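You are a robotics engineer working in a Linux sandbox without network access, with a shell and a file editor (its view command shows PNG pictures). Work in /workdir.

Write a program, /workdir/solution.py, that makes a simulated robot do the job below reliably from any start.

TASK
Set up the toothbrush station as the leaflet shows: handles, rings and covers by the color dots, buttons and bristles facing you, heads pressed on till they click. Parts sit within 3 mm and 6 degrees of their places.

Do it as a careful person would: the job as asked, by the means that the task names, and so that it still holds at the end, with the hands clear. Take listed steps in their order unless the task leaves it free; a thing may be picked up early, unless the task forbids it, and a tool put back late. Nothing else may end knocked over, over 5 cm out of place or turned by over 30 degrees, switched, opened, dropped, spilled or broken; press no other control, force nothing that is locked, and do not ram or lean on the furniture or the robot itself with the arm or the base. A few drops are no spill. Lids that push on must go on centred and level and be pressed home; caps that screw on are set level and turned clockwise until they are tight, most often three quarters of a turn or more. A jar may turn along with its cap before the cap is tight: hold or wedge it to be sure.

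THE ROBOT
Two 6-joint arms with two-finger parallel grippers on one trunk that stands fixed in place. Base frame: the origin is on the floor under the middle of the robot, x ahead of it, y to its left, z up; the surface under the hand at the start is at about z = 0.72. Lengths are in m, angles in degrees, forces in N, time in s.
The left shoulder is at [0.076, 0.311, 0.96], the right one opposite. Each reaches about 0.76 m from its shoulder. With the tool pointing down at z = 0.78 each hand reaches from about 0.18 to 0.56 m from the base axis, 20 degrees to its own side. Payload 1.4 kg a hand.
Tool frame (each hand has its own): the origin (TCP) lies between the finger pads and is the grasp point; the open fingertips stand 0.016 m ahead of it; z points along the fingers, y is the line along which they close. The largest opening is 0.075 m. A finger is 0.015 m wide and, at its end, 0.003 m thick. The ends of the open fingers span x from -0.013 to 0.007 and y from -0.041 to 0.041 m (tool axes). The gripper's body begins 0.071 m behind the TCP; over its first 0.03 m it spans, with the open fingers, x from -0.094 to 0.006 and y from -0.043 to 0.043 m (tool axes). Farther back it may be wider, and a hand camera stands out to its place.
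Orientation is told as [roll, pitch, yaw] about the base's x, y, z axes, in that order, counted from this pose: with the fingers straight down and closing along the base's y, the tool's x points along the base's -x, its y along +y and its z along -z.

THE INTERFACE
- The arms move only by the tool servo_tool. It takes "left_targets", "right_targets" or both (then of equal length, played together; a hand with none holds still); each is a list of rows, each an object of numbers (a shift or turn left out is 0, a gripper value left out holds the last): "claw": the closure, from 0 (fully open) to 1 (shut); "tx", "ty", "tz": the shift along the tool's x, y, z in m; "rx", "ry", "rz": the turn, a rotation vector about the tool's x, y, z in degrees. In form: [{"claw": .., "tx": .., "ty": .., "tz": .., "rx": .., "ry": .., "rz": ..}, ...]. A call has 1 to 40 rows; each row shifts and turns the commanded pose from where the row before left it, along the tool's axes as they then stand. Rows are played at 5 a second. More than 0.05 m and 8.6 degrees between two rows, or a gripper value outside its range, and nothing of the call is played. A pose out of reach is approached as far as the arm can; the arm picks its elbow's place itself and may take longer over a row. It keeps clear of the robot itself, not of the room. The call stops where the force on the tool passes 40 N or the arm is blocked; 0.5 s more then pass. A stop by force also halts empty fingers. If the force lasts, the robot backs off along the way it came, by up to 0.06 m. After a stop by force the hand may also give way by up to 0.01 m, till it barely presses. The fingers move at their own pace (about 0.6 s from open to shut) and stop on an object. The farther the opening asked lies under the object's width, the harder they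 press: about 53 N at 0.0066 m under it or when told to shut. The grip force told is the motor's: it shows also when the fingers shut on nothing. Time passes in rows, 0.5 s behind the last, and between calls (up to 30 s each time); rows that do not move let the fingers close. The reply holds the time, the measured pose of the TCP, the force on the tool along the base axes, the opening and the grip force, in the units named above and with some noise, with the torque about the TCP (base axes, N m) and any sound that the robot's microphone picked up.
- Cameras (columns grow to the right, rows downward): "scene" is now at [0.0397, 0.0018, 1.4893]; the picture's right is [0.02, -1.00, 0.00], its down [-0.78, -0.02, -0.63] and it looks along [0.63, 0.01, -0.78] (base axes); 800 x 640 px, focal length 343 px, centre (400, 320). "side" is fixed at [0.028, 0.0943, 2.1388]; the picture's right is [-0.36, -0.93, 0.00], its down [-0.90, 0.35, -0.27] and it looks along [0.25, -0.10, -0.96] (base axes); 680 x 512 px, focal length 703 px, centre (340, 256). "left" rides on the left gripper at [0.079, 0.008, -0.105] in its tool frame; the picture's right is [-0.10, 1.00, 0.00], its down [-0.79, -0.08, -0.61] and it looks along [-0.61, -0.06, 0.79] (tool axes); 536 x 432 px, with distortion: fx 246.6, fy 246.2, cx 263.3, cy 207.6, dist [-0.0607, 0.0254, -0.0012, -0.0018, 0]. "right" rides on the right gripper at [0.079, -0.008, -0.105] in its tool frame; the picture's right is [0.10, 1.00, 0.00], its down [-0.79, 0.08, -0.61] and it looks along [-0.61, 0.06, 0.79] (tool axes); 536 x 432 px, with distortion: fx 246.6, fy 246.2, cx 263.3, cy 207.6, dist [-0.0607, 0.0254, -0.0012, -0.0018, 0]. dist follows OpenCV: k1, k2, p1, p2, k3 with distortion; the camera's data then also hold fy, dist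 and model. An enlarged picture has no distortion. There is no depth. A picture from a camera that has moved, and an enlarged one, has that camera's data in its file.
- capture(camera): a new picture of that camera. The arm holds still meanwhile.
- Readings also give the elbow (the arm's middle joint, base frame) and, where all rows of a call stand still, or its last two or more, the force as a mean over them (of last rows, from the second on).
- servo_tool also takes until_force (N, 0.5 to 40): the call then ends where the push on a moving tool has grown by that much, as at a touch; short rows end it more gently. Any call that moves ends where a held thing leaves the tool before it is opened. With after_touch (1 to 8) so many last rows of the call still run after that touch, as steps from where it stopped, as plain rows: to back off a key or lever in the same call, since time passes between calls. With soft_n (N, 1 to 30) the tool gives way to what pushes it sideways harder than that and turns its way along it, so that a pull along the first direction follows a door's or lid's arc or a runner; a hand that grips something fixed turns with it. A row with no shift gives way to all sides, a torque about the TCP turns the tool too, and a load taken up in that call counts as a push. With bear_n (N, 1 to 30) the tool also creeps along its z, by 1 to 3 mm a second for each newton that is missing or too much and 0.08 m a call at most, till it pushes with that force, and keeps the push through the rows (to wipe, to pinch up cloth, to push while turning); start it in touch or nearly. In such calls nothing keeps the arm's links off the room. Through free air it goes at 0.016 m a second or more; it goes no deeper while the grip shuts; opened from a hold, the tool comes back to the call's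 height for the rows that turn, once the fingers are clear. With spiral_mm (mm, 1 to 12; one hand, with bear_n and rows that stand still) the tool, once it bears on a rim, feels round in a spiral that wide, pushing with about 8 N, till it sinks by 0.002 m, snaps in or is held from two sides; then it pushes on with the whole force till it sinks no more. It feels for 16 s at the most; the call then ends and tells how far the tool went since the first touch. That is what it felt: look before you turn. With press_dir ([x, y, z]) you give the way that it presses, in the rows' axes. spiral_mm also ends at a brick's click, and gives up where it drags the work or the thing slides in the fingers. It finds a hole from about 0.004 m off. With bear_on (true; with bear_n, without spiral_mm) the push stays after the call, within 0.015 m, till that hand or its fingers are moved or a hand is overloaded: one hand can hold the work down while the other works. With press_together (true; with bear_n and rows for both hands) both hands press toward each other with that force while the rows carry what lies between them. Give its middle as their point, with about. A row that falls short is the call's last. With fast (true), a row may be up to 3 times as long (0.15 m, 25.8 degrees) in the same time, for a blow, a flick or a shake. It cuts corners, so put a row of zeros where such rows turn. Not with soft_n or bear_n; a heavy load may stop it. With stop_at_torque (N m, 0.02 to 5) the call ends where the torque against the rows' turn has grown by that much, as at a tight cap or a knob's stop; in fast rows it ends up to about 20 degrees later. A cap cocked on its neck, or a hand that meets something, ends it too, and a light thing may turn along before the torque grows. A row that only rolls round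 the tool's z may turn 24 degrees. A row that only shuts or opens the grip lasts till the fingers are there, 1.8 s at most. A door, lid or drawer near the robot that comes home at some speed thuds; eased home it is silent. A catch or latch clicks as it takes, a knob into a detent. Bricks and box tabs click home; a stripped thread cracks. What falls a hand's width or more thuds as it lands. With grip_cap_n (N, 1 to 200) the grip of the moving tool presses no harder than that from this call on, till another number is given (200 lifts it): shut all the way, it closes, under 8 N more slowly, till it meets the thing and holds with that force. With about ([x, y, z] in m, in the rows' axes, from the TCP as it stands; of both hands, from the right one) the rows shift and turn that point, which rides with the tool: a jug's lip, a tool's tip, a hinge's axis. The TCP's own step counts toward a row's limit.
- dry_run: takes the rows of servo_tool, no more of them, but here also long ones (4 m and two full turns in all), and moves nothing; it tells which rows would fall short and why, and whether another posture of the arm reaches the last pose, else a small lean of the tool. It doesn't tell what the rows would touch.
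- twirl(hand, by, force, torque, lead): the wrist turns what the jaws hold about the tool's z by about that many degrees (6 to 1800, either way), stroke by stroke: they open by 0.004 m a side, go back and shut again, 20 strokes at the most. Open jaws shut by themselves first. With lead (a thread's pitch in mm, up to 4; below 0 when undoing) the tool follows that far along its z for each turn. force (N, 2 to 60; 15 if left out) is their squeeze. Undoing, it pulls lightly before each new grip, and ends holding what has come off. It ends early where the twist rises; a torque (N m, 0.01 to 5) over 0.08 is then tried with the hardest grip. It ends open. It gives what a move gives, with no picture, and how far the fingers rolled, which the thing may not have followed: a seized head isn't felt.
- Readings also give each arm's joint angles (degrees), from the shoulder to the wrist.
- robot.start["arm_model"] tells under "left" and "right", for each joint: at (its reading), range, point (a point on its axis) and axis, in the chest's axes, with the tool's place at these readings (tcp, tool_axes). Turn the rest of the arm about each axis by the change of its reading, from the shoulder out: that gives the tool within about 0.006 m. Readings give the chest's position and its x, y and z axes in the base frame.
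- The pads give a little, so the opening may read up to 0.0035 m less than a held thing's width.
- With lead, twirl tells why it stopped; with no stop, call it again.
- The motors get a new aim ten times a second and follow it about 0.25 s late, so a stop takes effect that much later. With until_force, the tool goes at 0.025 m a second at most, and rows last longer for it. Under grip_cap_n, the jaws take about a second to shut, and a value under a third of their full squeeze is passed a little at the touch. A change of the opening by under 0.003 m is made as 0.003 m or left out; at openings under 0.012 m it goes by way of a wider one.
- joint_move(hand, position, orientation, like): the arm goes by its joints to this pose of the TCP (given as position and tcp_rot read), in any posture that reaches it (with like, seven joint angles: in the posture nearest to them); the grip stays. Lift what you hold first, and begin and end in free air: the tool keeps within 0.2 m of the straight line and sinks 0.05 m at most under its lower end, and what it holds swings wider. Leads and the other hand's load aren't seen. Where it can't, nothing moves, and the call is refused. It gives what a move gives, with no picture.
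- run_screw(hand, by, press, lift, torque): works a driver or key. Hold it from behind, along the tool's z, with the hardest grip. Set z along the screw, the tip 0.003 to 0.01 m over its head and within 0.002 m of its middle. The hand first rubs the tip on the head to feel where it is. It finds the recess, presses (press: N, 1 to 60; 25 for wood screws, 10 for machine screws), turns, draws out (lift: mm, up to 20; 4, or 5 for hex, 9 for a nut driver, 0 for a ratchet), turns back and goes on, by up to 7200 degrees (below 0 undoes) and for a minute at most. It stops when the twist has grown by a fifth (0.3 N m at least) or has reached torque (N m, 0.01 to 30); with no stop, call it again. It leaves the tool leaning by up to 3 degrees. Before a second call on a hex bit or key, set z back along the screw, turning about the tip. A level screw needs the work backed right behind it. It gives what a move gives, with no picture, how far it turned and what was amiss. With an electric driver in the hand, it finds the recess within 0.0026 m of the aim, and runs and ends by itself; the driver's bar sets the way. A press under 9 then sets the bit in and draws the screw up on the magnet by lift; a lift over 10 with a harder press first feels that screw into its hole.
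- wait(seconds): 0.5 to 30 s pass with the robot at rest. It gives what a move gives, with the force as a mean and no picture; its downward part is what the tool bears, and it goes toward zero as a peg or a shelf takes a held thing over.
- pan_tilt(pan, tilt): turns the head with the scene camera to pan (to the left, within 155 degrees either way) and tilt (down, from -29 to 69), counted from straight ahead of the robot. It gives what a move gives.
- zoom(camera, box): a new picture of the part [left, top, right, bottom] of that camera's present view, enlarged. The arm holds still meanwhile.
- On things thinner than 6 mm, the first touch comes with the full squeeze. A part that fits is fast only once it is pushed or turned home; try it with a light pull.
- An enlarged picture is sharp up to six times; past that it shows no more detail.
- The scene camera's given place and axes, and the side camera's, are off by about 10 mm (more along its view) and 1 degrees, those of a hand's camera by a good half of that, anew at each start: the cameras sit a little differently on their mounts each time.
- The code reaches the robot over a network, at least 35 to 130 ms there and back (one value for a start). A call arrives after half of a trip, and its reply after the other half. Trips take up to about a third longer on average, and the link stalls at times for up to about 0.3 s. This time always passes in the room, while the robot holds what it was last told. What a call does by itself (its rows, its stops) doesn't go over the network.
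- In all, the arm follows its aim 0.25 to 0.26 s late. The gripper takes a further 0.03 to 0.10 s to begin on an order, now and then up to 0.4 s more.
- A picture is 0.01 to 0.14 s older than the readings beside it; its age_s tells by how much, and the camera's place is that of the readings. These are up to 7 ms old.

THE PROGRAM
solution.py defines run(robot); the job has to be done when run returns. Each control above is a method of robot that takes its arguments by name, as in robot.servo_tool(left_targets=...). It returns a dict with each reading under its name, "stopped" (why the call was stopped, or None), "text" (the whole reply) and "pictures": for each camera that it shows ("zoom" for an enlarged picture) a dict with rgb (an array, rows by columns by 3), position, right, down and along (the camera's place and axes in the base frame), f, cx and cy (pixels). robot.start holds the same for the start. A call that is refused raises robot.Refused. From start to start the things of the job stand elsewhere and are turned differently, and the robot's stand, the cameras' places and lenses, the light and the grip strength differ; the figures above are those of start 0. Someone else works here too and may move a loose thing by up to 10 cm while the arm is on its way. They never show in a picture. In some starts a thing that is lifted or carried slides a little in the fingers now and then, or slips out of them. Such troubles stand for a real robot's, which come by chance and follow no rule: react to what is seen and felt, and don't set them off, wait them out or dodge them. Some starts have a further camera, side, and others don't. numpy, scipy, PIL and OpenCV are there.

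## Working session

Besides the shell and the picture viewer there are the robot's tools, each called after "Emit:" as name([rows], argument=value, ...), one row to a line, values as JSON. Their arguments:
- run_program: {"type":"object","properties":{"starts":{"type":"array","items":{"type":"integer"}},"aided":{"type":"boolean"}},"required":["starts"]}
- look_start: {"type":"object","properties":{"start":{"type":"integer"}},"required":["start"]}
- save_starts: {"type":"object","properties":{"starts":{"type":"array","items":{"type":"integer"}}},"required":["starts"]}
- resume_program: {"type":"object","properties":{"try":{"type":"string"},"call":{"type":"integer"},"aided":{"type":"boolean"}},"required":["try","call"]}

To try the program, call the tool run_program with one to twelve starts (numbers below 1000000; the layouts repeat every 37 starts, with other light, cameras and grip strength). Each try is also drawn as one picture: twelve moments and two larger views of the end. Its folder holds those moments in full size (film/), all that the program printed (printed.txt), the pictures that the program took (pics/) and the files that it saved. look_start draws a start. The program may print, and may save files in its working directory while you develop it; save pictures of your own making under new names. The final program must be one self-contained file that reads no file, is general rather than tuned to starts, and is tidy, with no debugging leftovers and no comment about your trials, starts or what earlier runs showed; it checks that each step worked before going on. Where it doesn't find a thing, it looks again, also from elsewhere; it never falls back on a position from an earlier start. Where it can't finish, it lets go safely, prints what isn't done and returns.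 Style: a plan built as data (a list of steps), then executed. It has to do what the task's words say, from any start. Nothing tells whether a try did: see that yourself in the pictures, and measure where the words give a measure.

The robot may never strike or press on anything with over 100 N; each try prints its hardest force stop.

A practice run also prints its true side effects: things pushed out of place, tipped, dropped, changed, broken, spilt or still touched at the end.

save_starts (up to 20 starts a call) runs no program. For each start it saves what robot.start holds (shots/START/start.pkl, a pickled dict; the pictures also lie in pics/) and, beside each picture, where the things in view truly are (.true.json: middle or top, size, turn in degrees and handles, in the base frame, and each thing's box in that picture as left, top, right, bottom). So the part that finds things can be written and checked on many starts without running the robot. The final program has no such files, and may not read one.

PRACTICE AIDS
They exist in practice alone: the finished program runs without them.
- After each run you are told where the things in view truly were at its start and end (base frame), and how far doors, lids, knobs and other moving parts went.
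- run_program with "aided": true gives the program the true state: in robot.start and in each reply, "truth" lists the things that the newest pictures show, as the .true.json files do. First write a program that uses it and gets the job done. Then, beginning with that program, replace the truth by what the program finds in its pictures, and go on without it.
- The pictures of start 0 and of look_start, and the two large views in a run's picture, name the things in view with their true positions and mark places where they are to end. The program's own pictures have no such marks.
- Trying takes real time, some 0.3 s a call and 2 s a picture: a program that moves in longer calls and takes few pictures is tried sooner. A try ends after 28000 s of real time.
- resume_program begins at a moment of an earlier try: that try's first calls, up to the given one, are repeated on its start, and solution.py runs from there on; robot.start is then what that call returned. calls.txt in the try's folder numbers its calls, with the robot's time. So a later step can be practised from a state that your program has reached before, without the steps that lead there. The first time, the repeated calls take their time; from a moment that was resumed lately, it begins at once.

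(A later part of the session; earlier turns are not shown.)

View /workdir/tmp/a.png

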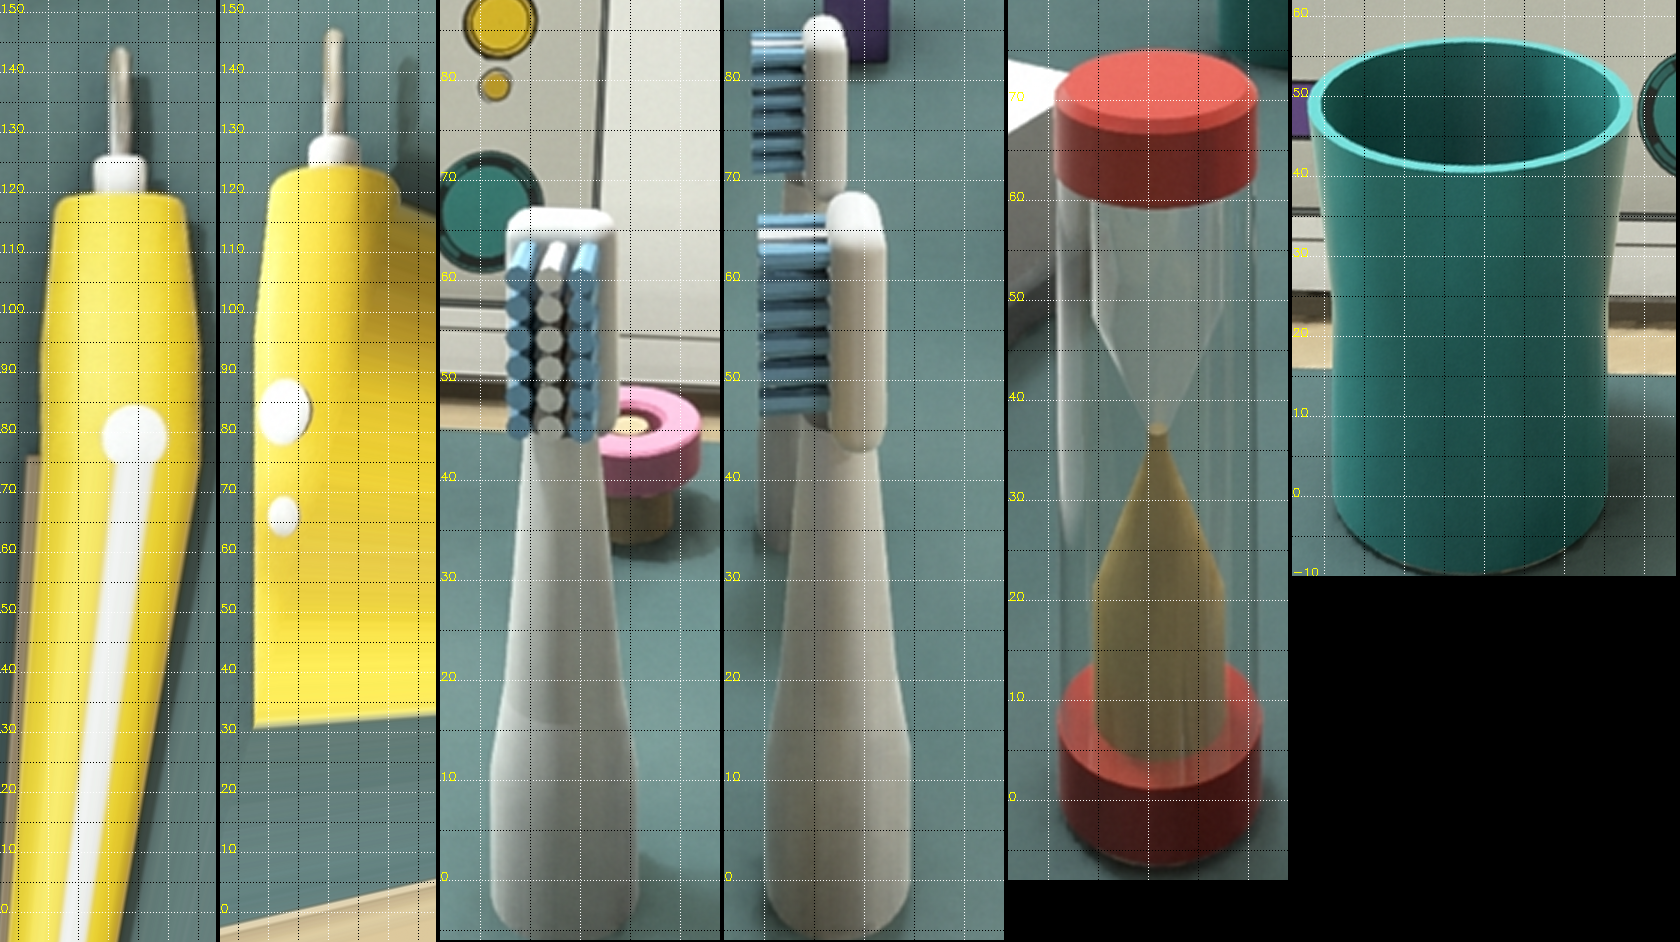

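View /workdir/tmp/b.png

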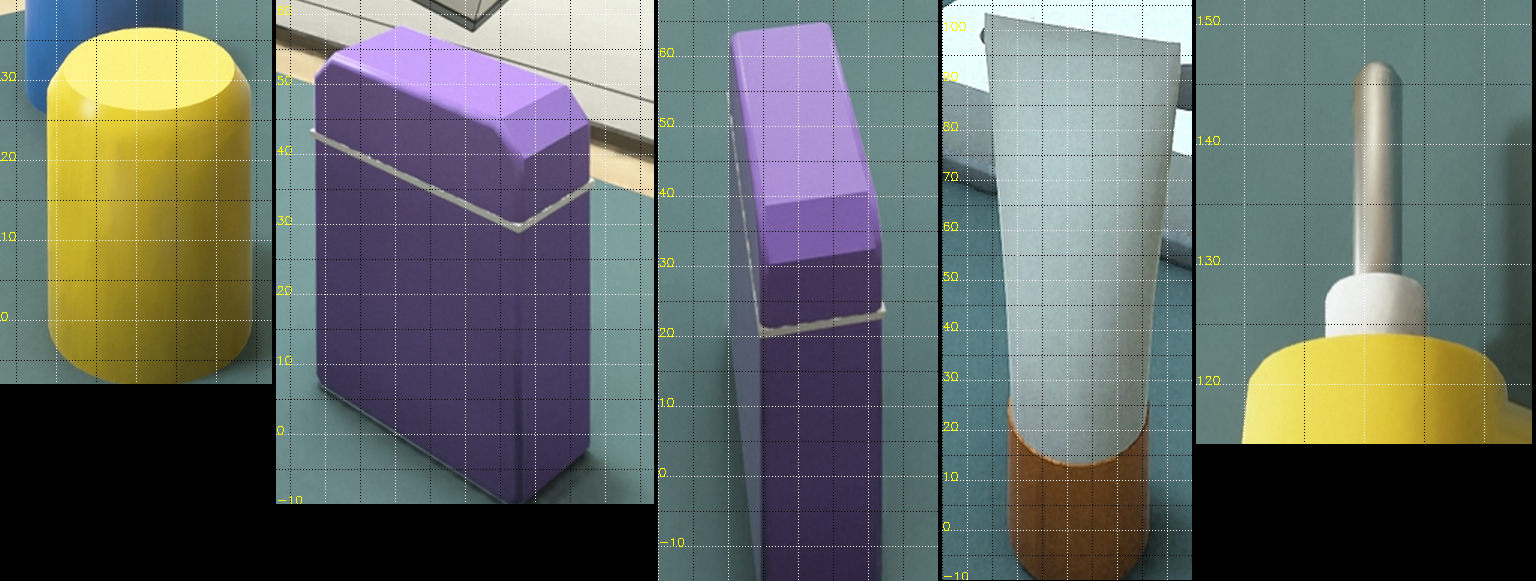

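```bash
cd /workdir && ls -la && cat kin.py && cat vis.py
```

```text
total 68
drwxr-xr-x  8 agent agent 4096 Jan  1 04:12 .
drwxr-xr-x 22 root  root  4096 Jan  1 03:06 ..
drwxr-xr-x  2 agent agent 4096 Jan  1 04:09 __pycache__
-rw-r--r--  1 agent agent 2237 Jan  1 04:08 cal0.py
-rw-r--r--  1 agent agent 3099 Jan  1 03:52 dev.py
-rw-r--r--  1 agent agent 2917 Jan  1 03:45 kin.py
drwxr-xr-x  2 agent agent 4096 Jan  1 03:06 pics
drwxr-xr-x 11 agent agent 4096 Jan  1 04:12 runs
drwxr-xr-x 14 agent agent 4096 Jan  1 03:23 shots
-rw-r--r--  1 agent agent 4121 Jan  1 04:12 solution.py
drwxr-xr-x  3 agent agent 4096 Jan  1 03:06 start0
drwxr-xr-x  2 agent agent 4096 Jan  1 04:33 tmp
-rw-r--r--  1 agent agent  593 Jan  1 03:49 tools.py
-rw-r--r--  1 agent agent 4758 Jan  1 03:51 vis.py
import numpy as np
from scipy.spatial.transform import Rotation as Rot
D=np.pi/180
R0=np.diag([-1.,1.,-1.])
def rv(v): return Rot.from_rotvec(v).as_matrix()
def lg(R): return Rot.from_matrix(R).as_rotvec()
def T(R=None,p=None):
    M=np.eye(4)
    if R is not None: M[:3,:3]=R
    if p is not None: M[:3,3]=p
    return M
def inv(M): return T(M[:3,:3].T,-M[:3,:3].T@M[:3,3])
def rpy(a): return Rot.from_euler('xyz',a,degrees=True).as_matrix()@R0
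def read(r,h): return T(rpy(r[h+'_tcp_rot']),r[h+'_position'])
def joints(r,h): return np.delete(np.array(r[h+'_joint angles'],float),2)
def Rx(a): return rv([a*D,0,0])
def Ry(a): return rv([0,a*D,0])
def Rz(a): return rv([0,0,a*D])
class Arm:
    def __init__(s,m):
        k=[0,1,3,4,5,6]
        s.at=np.array(m['at'])[k]; s.pt=np.array(m['point'])[k]+[0,0,.96]; s.ax=np.array(m['axis'])[k]
        s.ax/=np.linalg.norm(s.ax,axis=1)[:,None]
        s.rng=np.array(m['range'])[k]
        s.T0=T(Rot.from_matrix(np.array(m['tool_axes']).T).as_matrix(),np.array(m['tcp'])+[0,0,.96])
    def fk(s,q):
        M=np.eye(4)
        for i in range(6):
            R=rv(s.ax[i]*(q[i]-s.at[i])*D); M=M@T(R,s.pt[i]-R@s.pt[i])
        return M@s.T0
def rows_to(A,B,step=0.02,ang=5):
    d=inv(A)@B; n=int(max(1,np.ceil(np.linalg.norm(d[:3,3])/step),np.ceil(np.linalg.norm(lg(d[:3,:3]))/D/ang)))
    w=lg(d[:3,:3]); out=[]; P=np.eye(4)
    for i in range(1,n+1):
        Q=T(rv(w*i/n),d[:3,3]*i/n); e=inv(P)@Q; P=Q
        out.append(dict(zip(('tx','ty','tz','rx','ry','rz'),map(float,np.r_[e[:3,3],lg(e[:3,:3])/D]))))
    return out

GEO=dict(bx=.06,by=.3,bz=.96,r=.02,l1=.264,l2=.245,l2u=.06,l3=.0744,l4=.1659,off=.044)
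LIM=np.array([[-148,173],[-88,118],[2,175],[-88,88],[2,178],[-118,118.]])
SG={'left':1,'right':-1}
def frames(h,q,g=GEO):
    s=SG[h]
    F=[T(Rz(-s*q[0]),[g['bx'],s*g['by'],g['bz']])]
    F.append(F[-1]@T(Ry(q[1]),[g['r'],0,0]))
    F.append(F[-1]@T(Ry(q[2]),[0,0,g['l1']]))
    F.append(F[-1]@T(Ry(q[3]),[-g['l2u'],0,g['l2']]))
    F.append(F[-1]@T(Rx(-s*(q[4]-90)),[0,0,g['l3']]))
    F.append(F[-1]@T(Rz(-s*q[5]),[0,0,0]))
    F.append(F[-1]@T(None,[g['off'],0,g['l4']]))
    return F
def fk(h,q,g=GEO): return frames(h,q,g)[-1]
def ik(h,M,g=GEO):
    s=SG[h]; R=M[:3,:3]
    w=M[:3,3]-R@[g['off'],0,g['l4']]-[g['bx'],s*g['by'],g['bz']]
    yaw=np.arctan2(w[1],w[0]); A=Rz(-yaw/D)@R
    q5=np.arcsin(np.clip(-A[1,2],-1,1)); pit=np.arctan2(A[0,2],A[2,2])%(2*np.pi); q6=np.arctan2(A[1,0],A[1,1])
    r=np.hypot(w[0],w[1])-g['r']-g['l3']*np.sin(pit); z=w[2]-g['l3']*np.cos(pit)
    l2=np.hypot(g['l2'],g['l2u']); c=(r*r+z*z-g['l1']**2-l2**2)/(2*g['l1']*l2)
    if abs(c)>1: return None
    e=np.arccos(c); q2=np.arctan2(r,z)-np.arctan2(l2*np.sin(e),g['l1']+l2*np.cos(e)); q3=e+np.arctan2(g['l2u'],g['l2'])
    return np.array([-s*yaw,q2,q3,pit-q2-q3,-s*q5+np.pi/2,-s*q6])/D
def margin(q): return -99 if q is None else np.minimum(q-LIM[:,0],LIM[:,1]-q).min()
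from kin import *
import cv2
from scipy.optimize import least_squares
class View:
    def __init__(s,p,M=None):
        s.rgb=p['rgb']; s.f=p['f']; s.fy=p.get('fy',p['f']); s.cx=p['cx']; s.cy=p['cy']; s.k=p.get('dist')
        s.M0=T(Rot.from_matrix(np.c_[p['right'],p['down'],p['along']]).as_matrix(),p['position']); s.M=s.M0.copy() if M is None else M
        s.H,s.W=s.rgb.shape[:2]; s.img=s.rgb.astype(np.float32)
    def proj(s,X,M=None):
        M=s.M if M is None else M
        x=(np.asarray(X)-M[:3,3])@M[:3,:3]; a=x[...,0]/x[...,2]; b=x[...,1]/x[...,2]
        if s.k is not None:
            k1,k2,p1,p2=s.k[:4]; r=a*a+b*b; g=1+k1*r+k2*r*r
            a,b=a*g+2*p1*a*b+p2*(r+2*a*a),b*g+p1*(r+2*b*b)+2*p2*a*b
        return np.stack([s.f*a+s.cx+OFF,s.fy*b+s.cy+OFF],-1)
    def ray(s,uv):
        uv=np.asarray(uv,float).reshape(-1,2); x=np.c_[(uv[:,0]-s.cx-OFF)/s.f,(uv[:,1]-s.cy-OFF)/s.fy]
        if s.k is not None: x=cv2.undistortPointsIter(x[:,None],np.eye(3),np.array(s.k,float),None,None,(3,30,1e-9))[:,0]
        return np.c_[x,np.ones(len(x))]@s.M[:3,:3].T
    def onz(s,uv,z):
        d=s.ray(uv); o=s.M[:3,3]; return o+d*((z-o[2])/d[:,2])[:,None]
    def samp(s,uv):
        sh=uv.shape[:-1]; u=uv.reshape(-1,sh[-1],2).astype(np.float32)
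        return cv2.remap(s.img,u[...,0],u[...,1],cv2.INTER_CUBIC,borderMode=cv2.BORDER_REPLICATE).reshape(*sh,3)
OFF=-.5
def ex(x): return T(rv(x[3:6]),x[:3])
def tf(M,X): return np.asarray(X)@M[:3,:3].T+M[:3,3]
def circle(c,r,n=24):
    a=np.arange(n)*2*np.pi/n; N=np.c_[np.cos(a),np.sin(a),0*a]; return np.array(c)+r*N,N
def seg(a,b,n,N):
    t=(np.arange(n)+.5)/n; return np.array(a)+np.outer(t,np.subtract(b,a)),np.tile(N,(n,1)).astype(float)
def rect(c,hx,hy,nx,ny):
    c=np.array(c); o=[seg(c+[s*hx,-hy,0],c+[s*hx,hy,0],ny,[s,0,0]) for s in(1,-1)]+[seg(c+[-hx,s*hy,0],c+[hx,s*hy,0],nx,[0,s,0]) for s in(1,-1)]
    return np.concatenate([a for a,b in o]),np.concatenate([b for a,b in o])
def draw(v,X,col=(255,0,255),im=None,k=1):
    im=cv2.resize(v.rgb,None,fx=k,fy=k,interpolation=cv2.INTER_CUBIC) if im is None else im
    for u in (v.proj(X)+.5)*k-.5:
        if np.isfinite(u).all() and abs(u).max()<5000: cv2.circle(im,tuple(np.round(u*16).astype(int)),12,col,-1,cv2.LINE_AA,4)
    return im
def station(g=None):
    g=STN if g is None else g
    o=[rect([0,0,0],g['hx'],g['hy'],16,32)]
    for y in (g['y1'],g['y2'],-g['y2'],-g['y1']):
        X,N=circle([g['xh'],y,0],g['rh'],20); o.append((X,-N))
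        X,N=circle([g['xd'],y,0],g['rd'],8); o.append((X,-N))
    for y,r in ((g['yp'],g['rp']),(g['yt'],g['rt']),(g['yc'],g['rc'])):
        X,N=circle([g['xf'],y,0],r,20); o.append((X,-N))
    X,N=rect([g['xf'],g['yf'],0],g['fx'],g['fy'],4,10); o.append((X,-N))
    return np.concatenate([a for a,b in o]),np.concatenate([b for a,b in o])
STN=dict(hx=.065,hy=.13,y1=.093,y2=.031,xh=.03,rh=.0135,xd=.007,rd=.006,xf=-.036,yp=.095,rp=.0145,yt=-.034,rt=.0105,yc=-.093,rc=.0175,yf=.03,fx=.00875,fy=.02075)
def normals(v,X,N):
    u=v.proj(X); t=v.proj(X+1e-4*np.cross(N,[0,0,1]))-u; n=np.c_[-t[:,1],t[:,0]]; n/=np.linalg.norm(n,axis=1)[:,None]
    return u,n*np.sign(((v.proj(X+1e-4*N)-u)*n).sum(1))[:,None]
def bright_edges(v,u,n,R):
    t=np.arange(-R-1,R+1.01,.5); tg=np.c_[-n[:,1],n[:,0]]
    p=sum(v.samp(u[:,None]+n[:,None]*t[None,:,None]+o*tg[:,None]) for o in(-.7,0,.7)).min(2)/3
    g=p[:,:-2]-p[:,2:]; t=t[1:-1]; k=np.argmax((g*np.exp(-(t/R/1.5)**2))[:,1:-1],1)+1; i=np.arange(len(u))
    a,b,c=g[i,k-1],g[i,k],g[i,k+1]; d=t[k]+.25*(a-c)/np.minimum(a-2*b+c,-1e-3)
    ok=(b>12)&(u[:,0]>3)&(u[:,1]>3)&(u[:,0]<v.W-4)&(u[:,1]<v.H-4)&(p[i,np.maximum(k-3,0)]>110)
    return d,ok
def coarse(v,X,N,ang=9):
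    best=(-1,)
    sc=v.f/250; g=cv2.GaussianBlur(v.img.min(2),(0,0),1.5*sc); gx=cv2.Sobel(g,cv2.CV_32F,1,0); gy=cv2.Sobel(g,cv2.CV_32F,0,1); M0=v.M.copy()
    for roll in np.arange(-6,6.1,2):
      for dz in (-.015,0,.015):
        v.M=M0@T(Rz(roll),[0,0,dz]); u,n=normals(v,X,N); r=np.arange(-ang,ang+.1,.5)*D*v.f; S=np.stack(np.meshgrid(r,r),-1).reshape(-1,1,2)
        U=(u+S).astype(np.float32); s=-(cv2.remap(gx,U[...,0],U[...,1],1)*n[:,0]+cv2.remap(gy,U[...,0],U[...,1],1)*n[:,1]); s=np.clip(s*sc,-60,60).sum(1); k=s.argmax()
        if s[k]>best[0]: best=(s[k],v.M.copy(),u+S[k],u,n)
    _,v.M,U,u,n=best
    x=least_squares(lambda x:(v.proj(X,v.M@ex(x))-U).ravel(),np.zeros(6)).x; v.M=v.M@ex(x)
def fitcam(v,X,N,Rs=(8,5,3,2)):
    for R in Rs:
        u,n=normals(v,X,N); d,ok=bright_edges(v,u,n,R); U=(u+n*d[:,None])[ok]; n=n[ok]
        r=least_squares(lambda x:((v.proj(X[ok],v.M@ex(x))-U)*n).sum(1)+x[6],np.zeros(7),loss='cauchy',f_scale=R/7,x_scale=[1,1,1,3,3,3,1000]); v.M=v.M@ex(r.x)
    v.obs=(ok,U,n); return np.median(abs(r.fun)),(abs(r.fun)<.7).sum()/len(X)
```

```bash
cd /workdir && cat dev.py && cat cal0.py && cat tools.py && cat solution.py && ls tmp runs shots/0 shots/0/pics
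```

```text
from kin import *
import pickle,time,os
def ori(yaw=0,pitch=0,roll=0): return Rz(yaw)@Ry(-pitch)@R0@Rz(roll)
def camT(p): 
    R=Rot.from_matrix(np.c_[p['right'],p['down'],p['along']]).as_matrix(); return T(R,p['position'])
class Rig:
    def __init__(s,robot):
        s.r=robot; s.last=dict(robot.start); s.C={h:read(robot.start,h) for h in SG}; s.log=[]
        s.mount={h:inv(read(robot.start,h))@camT(robot.start['pictures'][h]) for h in SG if h in robot.start['pictures']}
        for c,p in robot.start['pictures'].items(): s.keep(c,p,'start')
    def keep(s,c,p,tag):
        s.log.append(dict(cam=c,tag=tag,pic=p,read={k:v for k,v in s.last.items() if k not in('pictures','text','arm_model')},cmd={h:s.C[h].copy() for h in SG}))
    def save(s): pickle.dump(s.log,open('log.pkl','wb'))
    def send(s,h,path,claw=None,still=0,**kw):
        rows=[]
        for B in path: rows+=rows_to(s.C[h],B,.045,8); s.C[h]=B
        rows+=[{}]*still
        if claw is not None: rows[0]=dict(rows[0],claw=claw)
        while rows:
            r=s.r.servo_tool(**{h+'_targets':rows[:40]},**kw); rows=rows[40:]; s.last.update(r)
            if r['stopped']: print('STOPPED',r['stopped'])
            for k in r:
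                if 'reach' in k: print('SHORT',r[k]); s.sync(h); return r
        return r
    def jgo(s,h,B,**kw):
        a,b=ik(h,s.C[h]),ik(h,B); d=inv(s.C[h])@B
        n=int(max(1,np.abs(a-b).max()/6,np.linalg.norm(d[:3,3])/.03))
        return s.send(h,[fk(h,a+(b-a)*(i+1)/n) for i in range(n)],**kw)
    def go(s,h,B,step=.02,**kw):
        d=inv(s.C[h])@B; w=lg(d[:3,:3]); n=int(max(1,np.ceil(np.linalg.norm(d[:3,3])/step),np.linalg.norm(w)/D/6))
        return s.send(h,[s.C[h]@T(rv(w*(i+1)/n),d[:3,3]*(i+1)/n) for i in range(n)],**kw)
    def claw(s,h,c,**kw):
        r=s.r.servo_tool(**{h+'_targets':[{'claw':c}]},**kw); s.last.update(r); return r
    def cap(s,c,tag=''):
        p=s.r.capture(camera=c)['pictures'][c]; s.keep(c,p,tag); s.cur=p; return p
    def zoom(s,c,box,tag=''):
        p=s.r.zoom(camera=c,box=[float(x) for x in box])['pictures']['zoom']; s.keep(c,p,tag); return p
    def zoom_at(s,c,X,size,tag=''):
        if c in SG: p=s.r.start['pictures'][c]; M=read(s.last,c)@s.mount[c]
        else: p=s.r.start['pictures'][c]; M=camT(p)
        x=(inv(M)@np.r_[X,1])[:3]; u=p['f']*x[0]/x[2]+p['cx']; v=p['f']*x[1]/x[2]+p['cy']
        H,W=p['rgb'].shape[:2]; hw=min(W/2,p['f']*size/2/x[2]); hh=hw*H/W
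        u=np.clip(u,hw,W-hw); v=np.clip(v,hh,H-hh)
        return s.zoom(c,[u-hw,v-hh,u+hw,v+hh],tag)
    def sync(s,h):
        r=s.r.joint_move(hand=h,position=s.last[h+'_position'],orientation=s.last[h+'_tcp_rot']); s.C[h]=read(s.last,h); t=s.last['time_s']; s.last.update(r)
        print('sync',r['time_s']-t,((read(r,h)-s.C[h])[:3,3]*1e3).round(1))
    def lookat(s,h,X,d,el,az,up=20,roll=0):
        """camera d from X, elevation el, heading az; X appears up degrees above the picture's middle"""
        w=Rz(az)@Ry(el)@[1,0,0]; Rc=Rz(az)@Ry(el)@np.array([[0,0,1],[1,0,0],[0,1,0.]])@Rz(roll)@Rx(-up)
        return T(Rc,np.array(X)-d*w)@inv(s.mount[h])
from vis import *
CAL={'left':([0.73,0.34,-4.49,-0.46,0.8,-1.],[0.11,0.05,-0.05,-0.59,-0.17,-0.52],[-0.08,0.19,-0.09,8.33,-1.52,7.49]),
'right':([-1.73,0.41,-8.69,-0.42,-0.56,0.37],[-0.28,0.24,0.2,2.99,-1.13,-3.53],[0.03,0.07,-0.06,-3.9,1.1,7.31])}
def true_tool(h,M):
    m,o,w=map(np.array,CAL[h]); W=T(rv(w[:3]*D),np.array([.4,-.02,.757])+w[3:]/1e3)@T(None,[-.4045,.0195,-.766])
    return inv(W)@fk(h,ik(h,M)+o)
def cmd_tool(h,M):
    m,o,w=map(np.array,CAL[h]); W=T(rv(w[:3]*D),np.array([.4,-.02,.757])+w[3:]/1e3)@T(None,[-.4045,.0195,-.766])
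    return fk(h,ik(h,W@M)-o)
def dmount(h): m=np.array(CAL[h][0]); return ex(np.r_[m[:3]/1e3,m[3:]*D])
def true_cam(l):
    h=l['cam']; M=read(l['read'],h); return true_tool(h,M)@inv(M)@View(l['pic']).M0@dmount(h)

O0=np.array([.4045,-.0195,.766]); SHIFT=T(None,O0-[.4,-.02,.757])
import pickle
_C=pickle.load(open('/workdir/tmp/cams4.pkl','rb')); FIXED={'scene':SHIFT@_C[4][0],'side':SHIFT@_C[5][0]}
def view(l): return View(l['pic'],true_cam(l) if l['cam'] in SG else FIXED[l['cam']].copy())
from dev import Rig,ori
class Rig0(Rig):
    def tool(s,h): return true_tool(h,read(s.last,h))
    def cam(s,c): return s.tool(c)@s.mount[c]@dmount(c) if c in SG else FIXED[c]
    def zoom_at(s,c,X,size,tag=''):
        p=s.r.start['pictures'][c]; x=tf(inv(s.cam(c)),X); u,v=View(p,s.cam(c)).proj(X)
        H,W=p['rgb'].shape[:2]; hw=min(W/2,p['f']*size/2/x[2]); hh=hw*H/W
        u=np.clip(u,hw,W-hw); v=np.clip(v,hh,H-hh)
        return s.zoom(c,[u-hw,v-hh,u+hw,v+hh],tag)
    def look(s,h,X,d,el,az,up=20,roll=0): return s.lookat(h,X,d,el,az,up,roll)@s.mount[h]@inv(s.mount[h]@dmount(h))
    def tgo(s,h,M,**kw): return s.go(h,cmd_tool(h,M),**kw)
    def tjgo(s,h,M,**kw): return s.jgo(h,cmd_tool(h,M),**kw)
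    def settle(s,h,M,n=5,tol=.0012):
        qt=ik(h,cmd_tool(h,M))
        for k in range(n):
            e=qt-ik(h,read(s.last,h))
            if np.linalg.norm((s.tool(h)-M)[:3,3])<tol: break
            qc=ik(h,s.C[h]); q=ik(h,read(s.last,h)); band=np.array([.35,1.2,1.,.9,.8,.7])
            c=np.where(abs(e)>.12,np.where(np.sign(e)*(qc-q)>band*.6,qc+e*.9,qt+np.sign(e)*band*.9),qc)
            s.send(h,[fk(h,c)])
        print('settled',k,((s.tool(h)-M)[:3,3]*1e3).round(1))
import numpy as np, cv2, pickle, glob
def sheet(ims,path,cols=3,w=None):
    if w: ims=[cv2.resize(i,(w,int(round(i.shape[0]*w/i.shape[1]))),interpolation=cv2.INTER_AREA if w<i.shape[1] else cv2.INTER_CUBIC) for i in ims]
    H=max(i.shape[0] for i in ims); W=max(i.shape[1] for i in ims); n=(len(ims)+cols-1)//cols
    o=np.zeros((H*n,W*min(cols,len(ims)),3),np.uint8)
    for k,i in enumerate(ims): o[k//cols*H:k//cols*H+i.shape[0],k%cols*W:k%cols*W+i.shape[1]]=i
    cv2.imwrite(path,o[...,::-1])
def load(n): return pickle.load(open(glob.glob(f'/workdir/runs/{n:03d}_*/log.pkl')[0],'rb'))
import sys; sys.path.insert(0,'/workdir')
from cal0 import *
def run(robot):
    g=Rig0(robot)
    try: work(robot,g)
    finally: g.save()
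def work(robot,g):
    P={t['name'].split()[0]+'_'+t['name'].split()[-1]:np.array(t['centre']) for t in robot.start['truth']}
    P['h1']=np.array([.511,-.201,.772]);P['h2']=np.array([.511,-.253,.772]); P['st']=np.array([.34,-.145,.75])
    home=dict(g.C)
    def hop(h,M,z=.93):
        U=g.C[h].copy(); U[2,3]=max(U[2,3],z); V=M.copy(); V[2,3]=max(z,V[2,3])
        if margin(ik(h,U))>0: g.go(h,U)
        if margin(ik(h,V))>2: g.tjgo(h,V)
        g.tjgo(h,M,still=2)
    def look(h,X,d,el,az,names,up=26):
        M=g.look(h,X,d,el,az,up); print(M[:3,3].round(3),margin(ik(h,M))); hop(h,M); g.cap(h,'wide')
        for n,s in names: g.zoom_at(h,P[n],s,n)
    h='right'
    look(h,[.54,-.22,.76],.23,25,0,[('h1',.12),('green_ring',.06),('yellow_cover',.07),('teal_cup',.1)])
    look(h,[.511,-.23,.77],.2,28,85,[('h2',.12),('green_ring',.06),('teal_cup',.1),('purple_case',.1)])
    look(h,[.54,-.22,.76],.2,68,0,[('h1',.1),('pink_ring',.06),('teal_cup',.1),('yellow_cover',.07)])
    look(h,[.45,-.3,.745],.22,35,70,[('yellow_handle',.2),('blue_handle',.2)])
    P['tip']=np.array([.46,-.36,.745]); g.zoom_at(h,P['tip'],.06,'tip'); g.zoom_at(h,[.33,-.36,.745],.06,'foot')
    look(h,[.45,-.33,.745],.2,80,0,[('yellow_handle',.22),('tip',.06)])
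    look(h,[.55,-.07,.76],.22,28,20,[('teal_cup',.1),('purple_case',.1)],30)
    look(h,[.53,-.02,.76],.22,40,75,[('purple_case',.1)],30)
    look(h,[.383,-.213,.77],.22,28,30,[('red_timer',.12),('st',.1)])
    hop(h,T(ori(0,20,0),[.42,-.25,.93]))
    SHOW=np.array([.36,-.1,.97]); rng=np.random.default_rng(0)
    def blob(M): return tf(M,[[0,0,0],[-.04,0,-.05],[-.04,0,-.1],[-.044,0,-.16],[.088,0,-.12],[.03,0,-.12],[-.044,0,-.22]])
    def see(c,w,d):
        best=(-9,)
        for k in range(3000):
            el,az=rng.uniform(-40,80),rng.uniform(-170,20); sc=(Rz(az)@Ry(el))[:,0]@w
            if sc<best[0]: continue
            M=g.look('left',c,d,el,az,rng.uniform(5,30),rng.uniform(-120,120)); q=ik('left',M)
            if margin(q)<10 or q[1]<-30 or blob(M)[:,2].min()<.88 or blob(M)[:,0].min()<.2: continue
            if np.linalg.norm(blob(M)[:,None]-blob(g.tool('right')),axis=2).min()<.11: continue
            best=(sc,M)
        print('see',np.degrees(np.arccos(best[0])).round()); g.tjgo('left',T(ori(-40,30,0),[.33,.25,1.])); g.tjgo('left',best[1],still=2)
    def show(name,X,opening,cap,below,pitch=20,head=0):
        M=T(ori(head,pitch,0),X); g.claw(h,1-opening/.075)
        U=M.copy(); U[2,3]+=.06; hop(h,U); U[2,3]-=.035; g.tgo(h,U); g.settle(h,U); g.zoom_at(h,X,.1,name+'_pre'); g.tgo(h,M,step=.006); g.settle(h,M)
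        g.zoom_at(h,X,.1,name+'_at'); r=g.claw(h,1,grip_cap_n=cap); print(name,r['right_grip_width'],r['right_finger_force']); back=g.C[h].copy()
        g.go(h,T(None,[0,0,.1])@back,step=.01); g.zoom_at(h,g.tool(h)[:3,3],.1,name+'_held'); up=g.C[h].copy()
        hop(h,T(ori(45,85,70),[.42,-.06,.98])); c=tf(g.tool(h)@inv(M),np.array(X)-[0,0,below])
        for w in ([0,0,1],[-.4,0,.9]):
            see(c,(g.tool(h)@inv(M))[:3,:3]@w,.24); g.zoom_at('left',c,.05,name+'_under'); g.zoom_at('left',c,.14,name+'_under')
        hop('left',T(ori(-60,30,0),[.3,.25,.97]))
        g.jgo(h,up); g.go(h,T(None,[0,0,.02])@back); g.go(h,back,step=.005); g.settle(h,M); g.claw(h,1-opening/.075); g.go(h,T(None,[0,0,.1])@back,step=.01)
    show('ring',P['pink_ring']+[0,0,.009],.036,15,.012,35)
    show('cover',P['yellow_cover']+[0,0,.011],.042,15,.026)
    show('head',[.511,-.201,.762],.032,30,.03)
    for claw in (0,1):
        g.claw(h,claw,grip_cap_n=200)
        for hd,roll,ws in ((0,0,([0,-1,0],[0,-.7,-.7])),(0,90,([-1,0,0],[1,0,0])[:1]),(0,-90,([1,0,0],)),(60,0,([0,0,-1],))):
            g.tjgo('left',T(ori(-40,30,0),[.33,.25,1.])); hop(h,T(ori(hd,60,roll),SHOW+[.08,-.02,-.04])); c=tf(g.tool(h),[-.03,0,-.03])
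            for w in ws:
                see(c,g.tool(h)[:3,:3]@w,.29); g.zoom_at('left',c,.2,'fing%d'%claw)
            g.zoom_at('scene',c,.2,'fing%d'%claw)
    g.save()
runs:
001_start0
003_start0
004_start0
005_start0
006_start0
006_start3
006_start8
007_start0
008_start0

shots/0:
pics
start.pkl

shots/0/pics:
000_left.json
000_left.png
000_left.true.json
000_right.json
000_right.png
000_right.true.json
000_scene.json
000_scene.png
000_scene.true.json
000_side.json
000_side.png
000_side.true.json

tmp:
a.png
a.py
b.png
cams4.pkl
err1.py
fitkin.py
grip0.npy
grip1.npy
hull.py
layouts.py
leaf.png
rect.py
st1.py
st2.py
st3.py
starts.png
```

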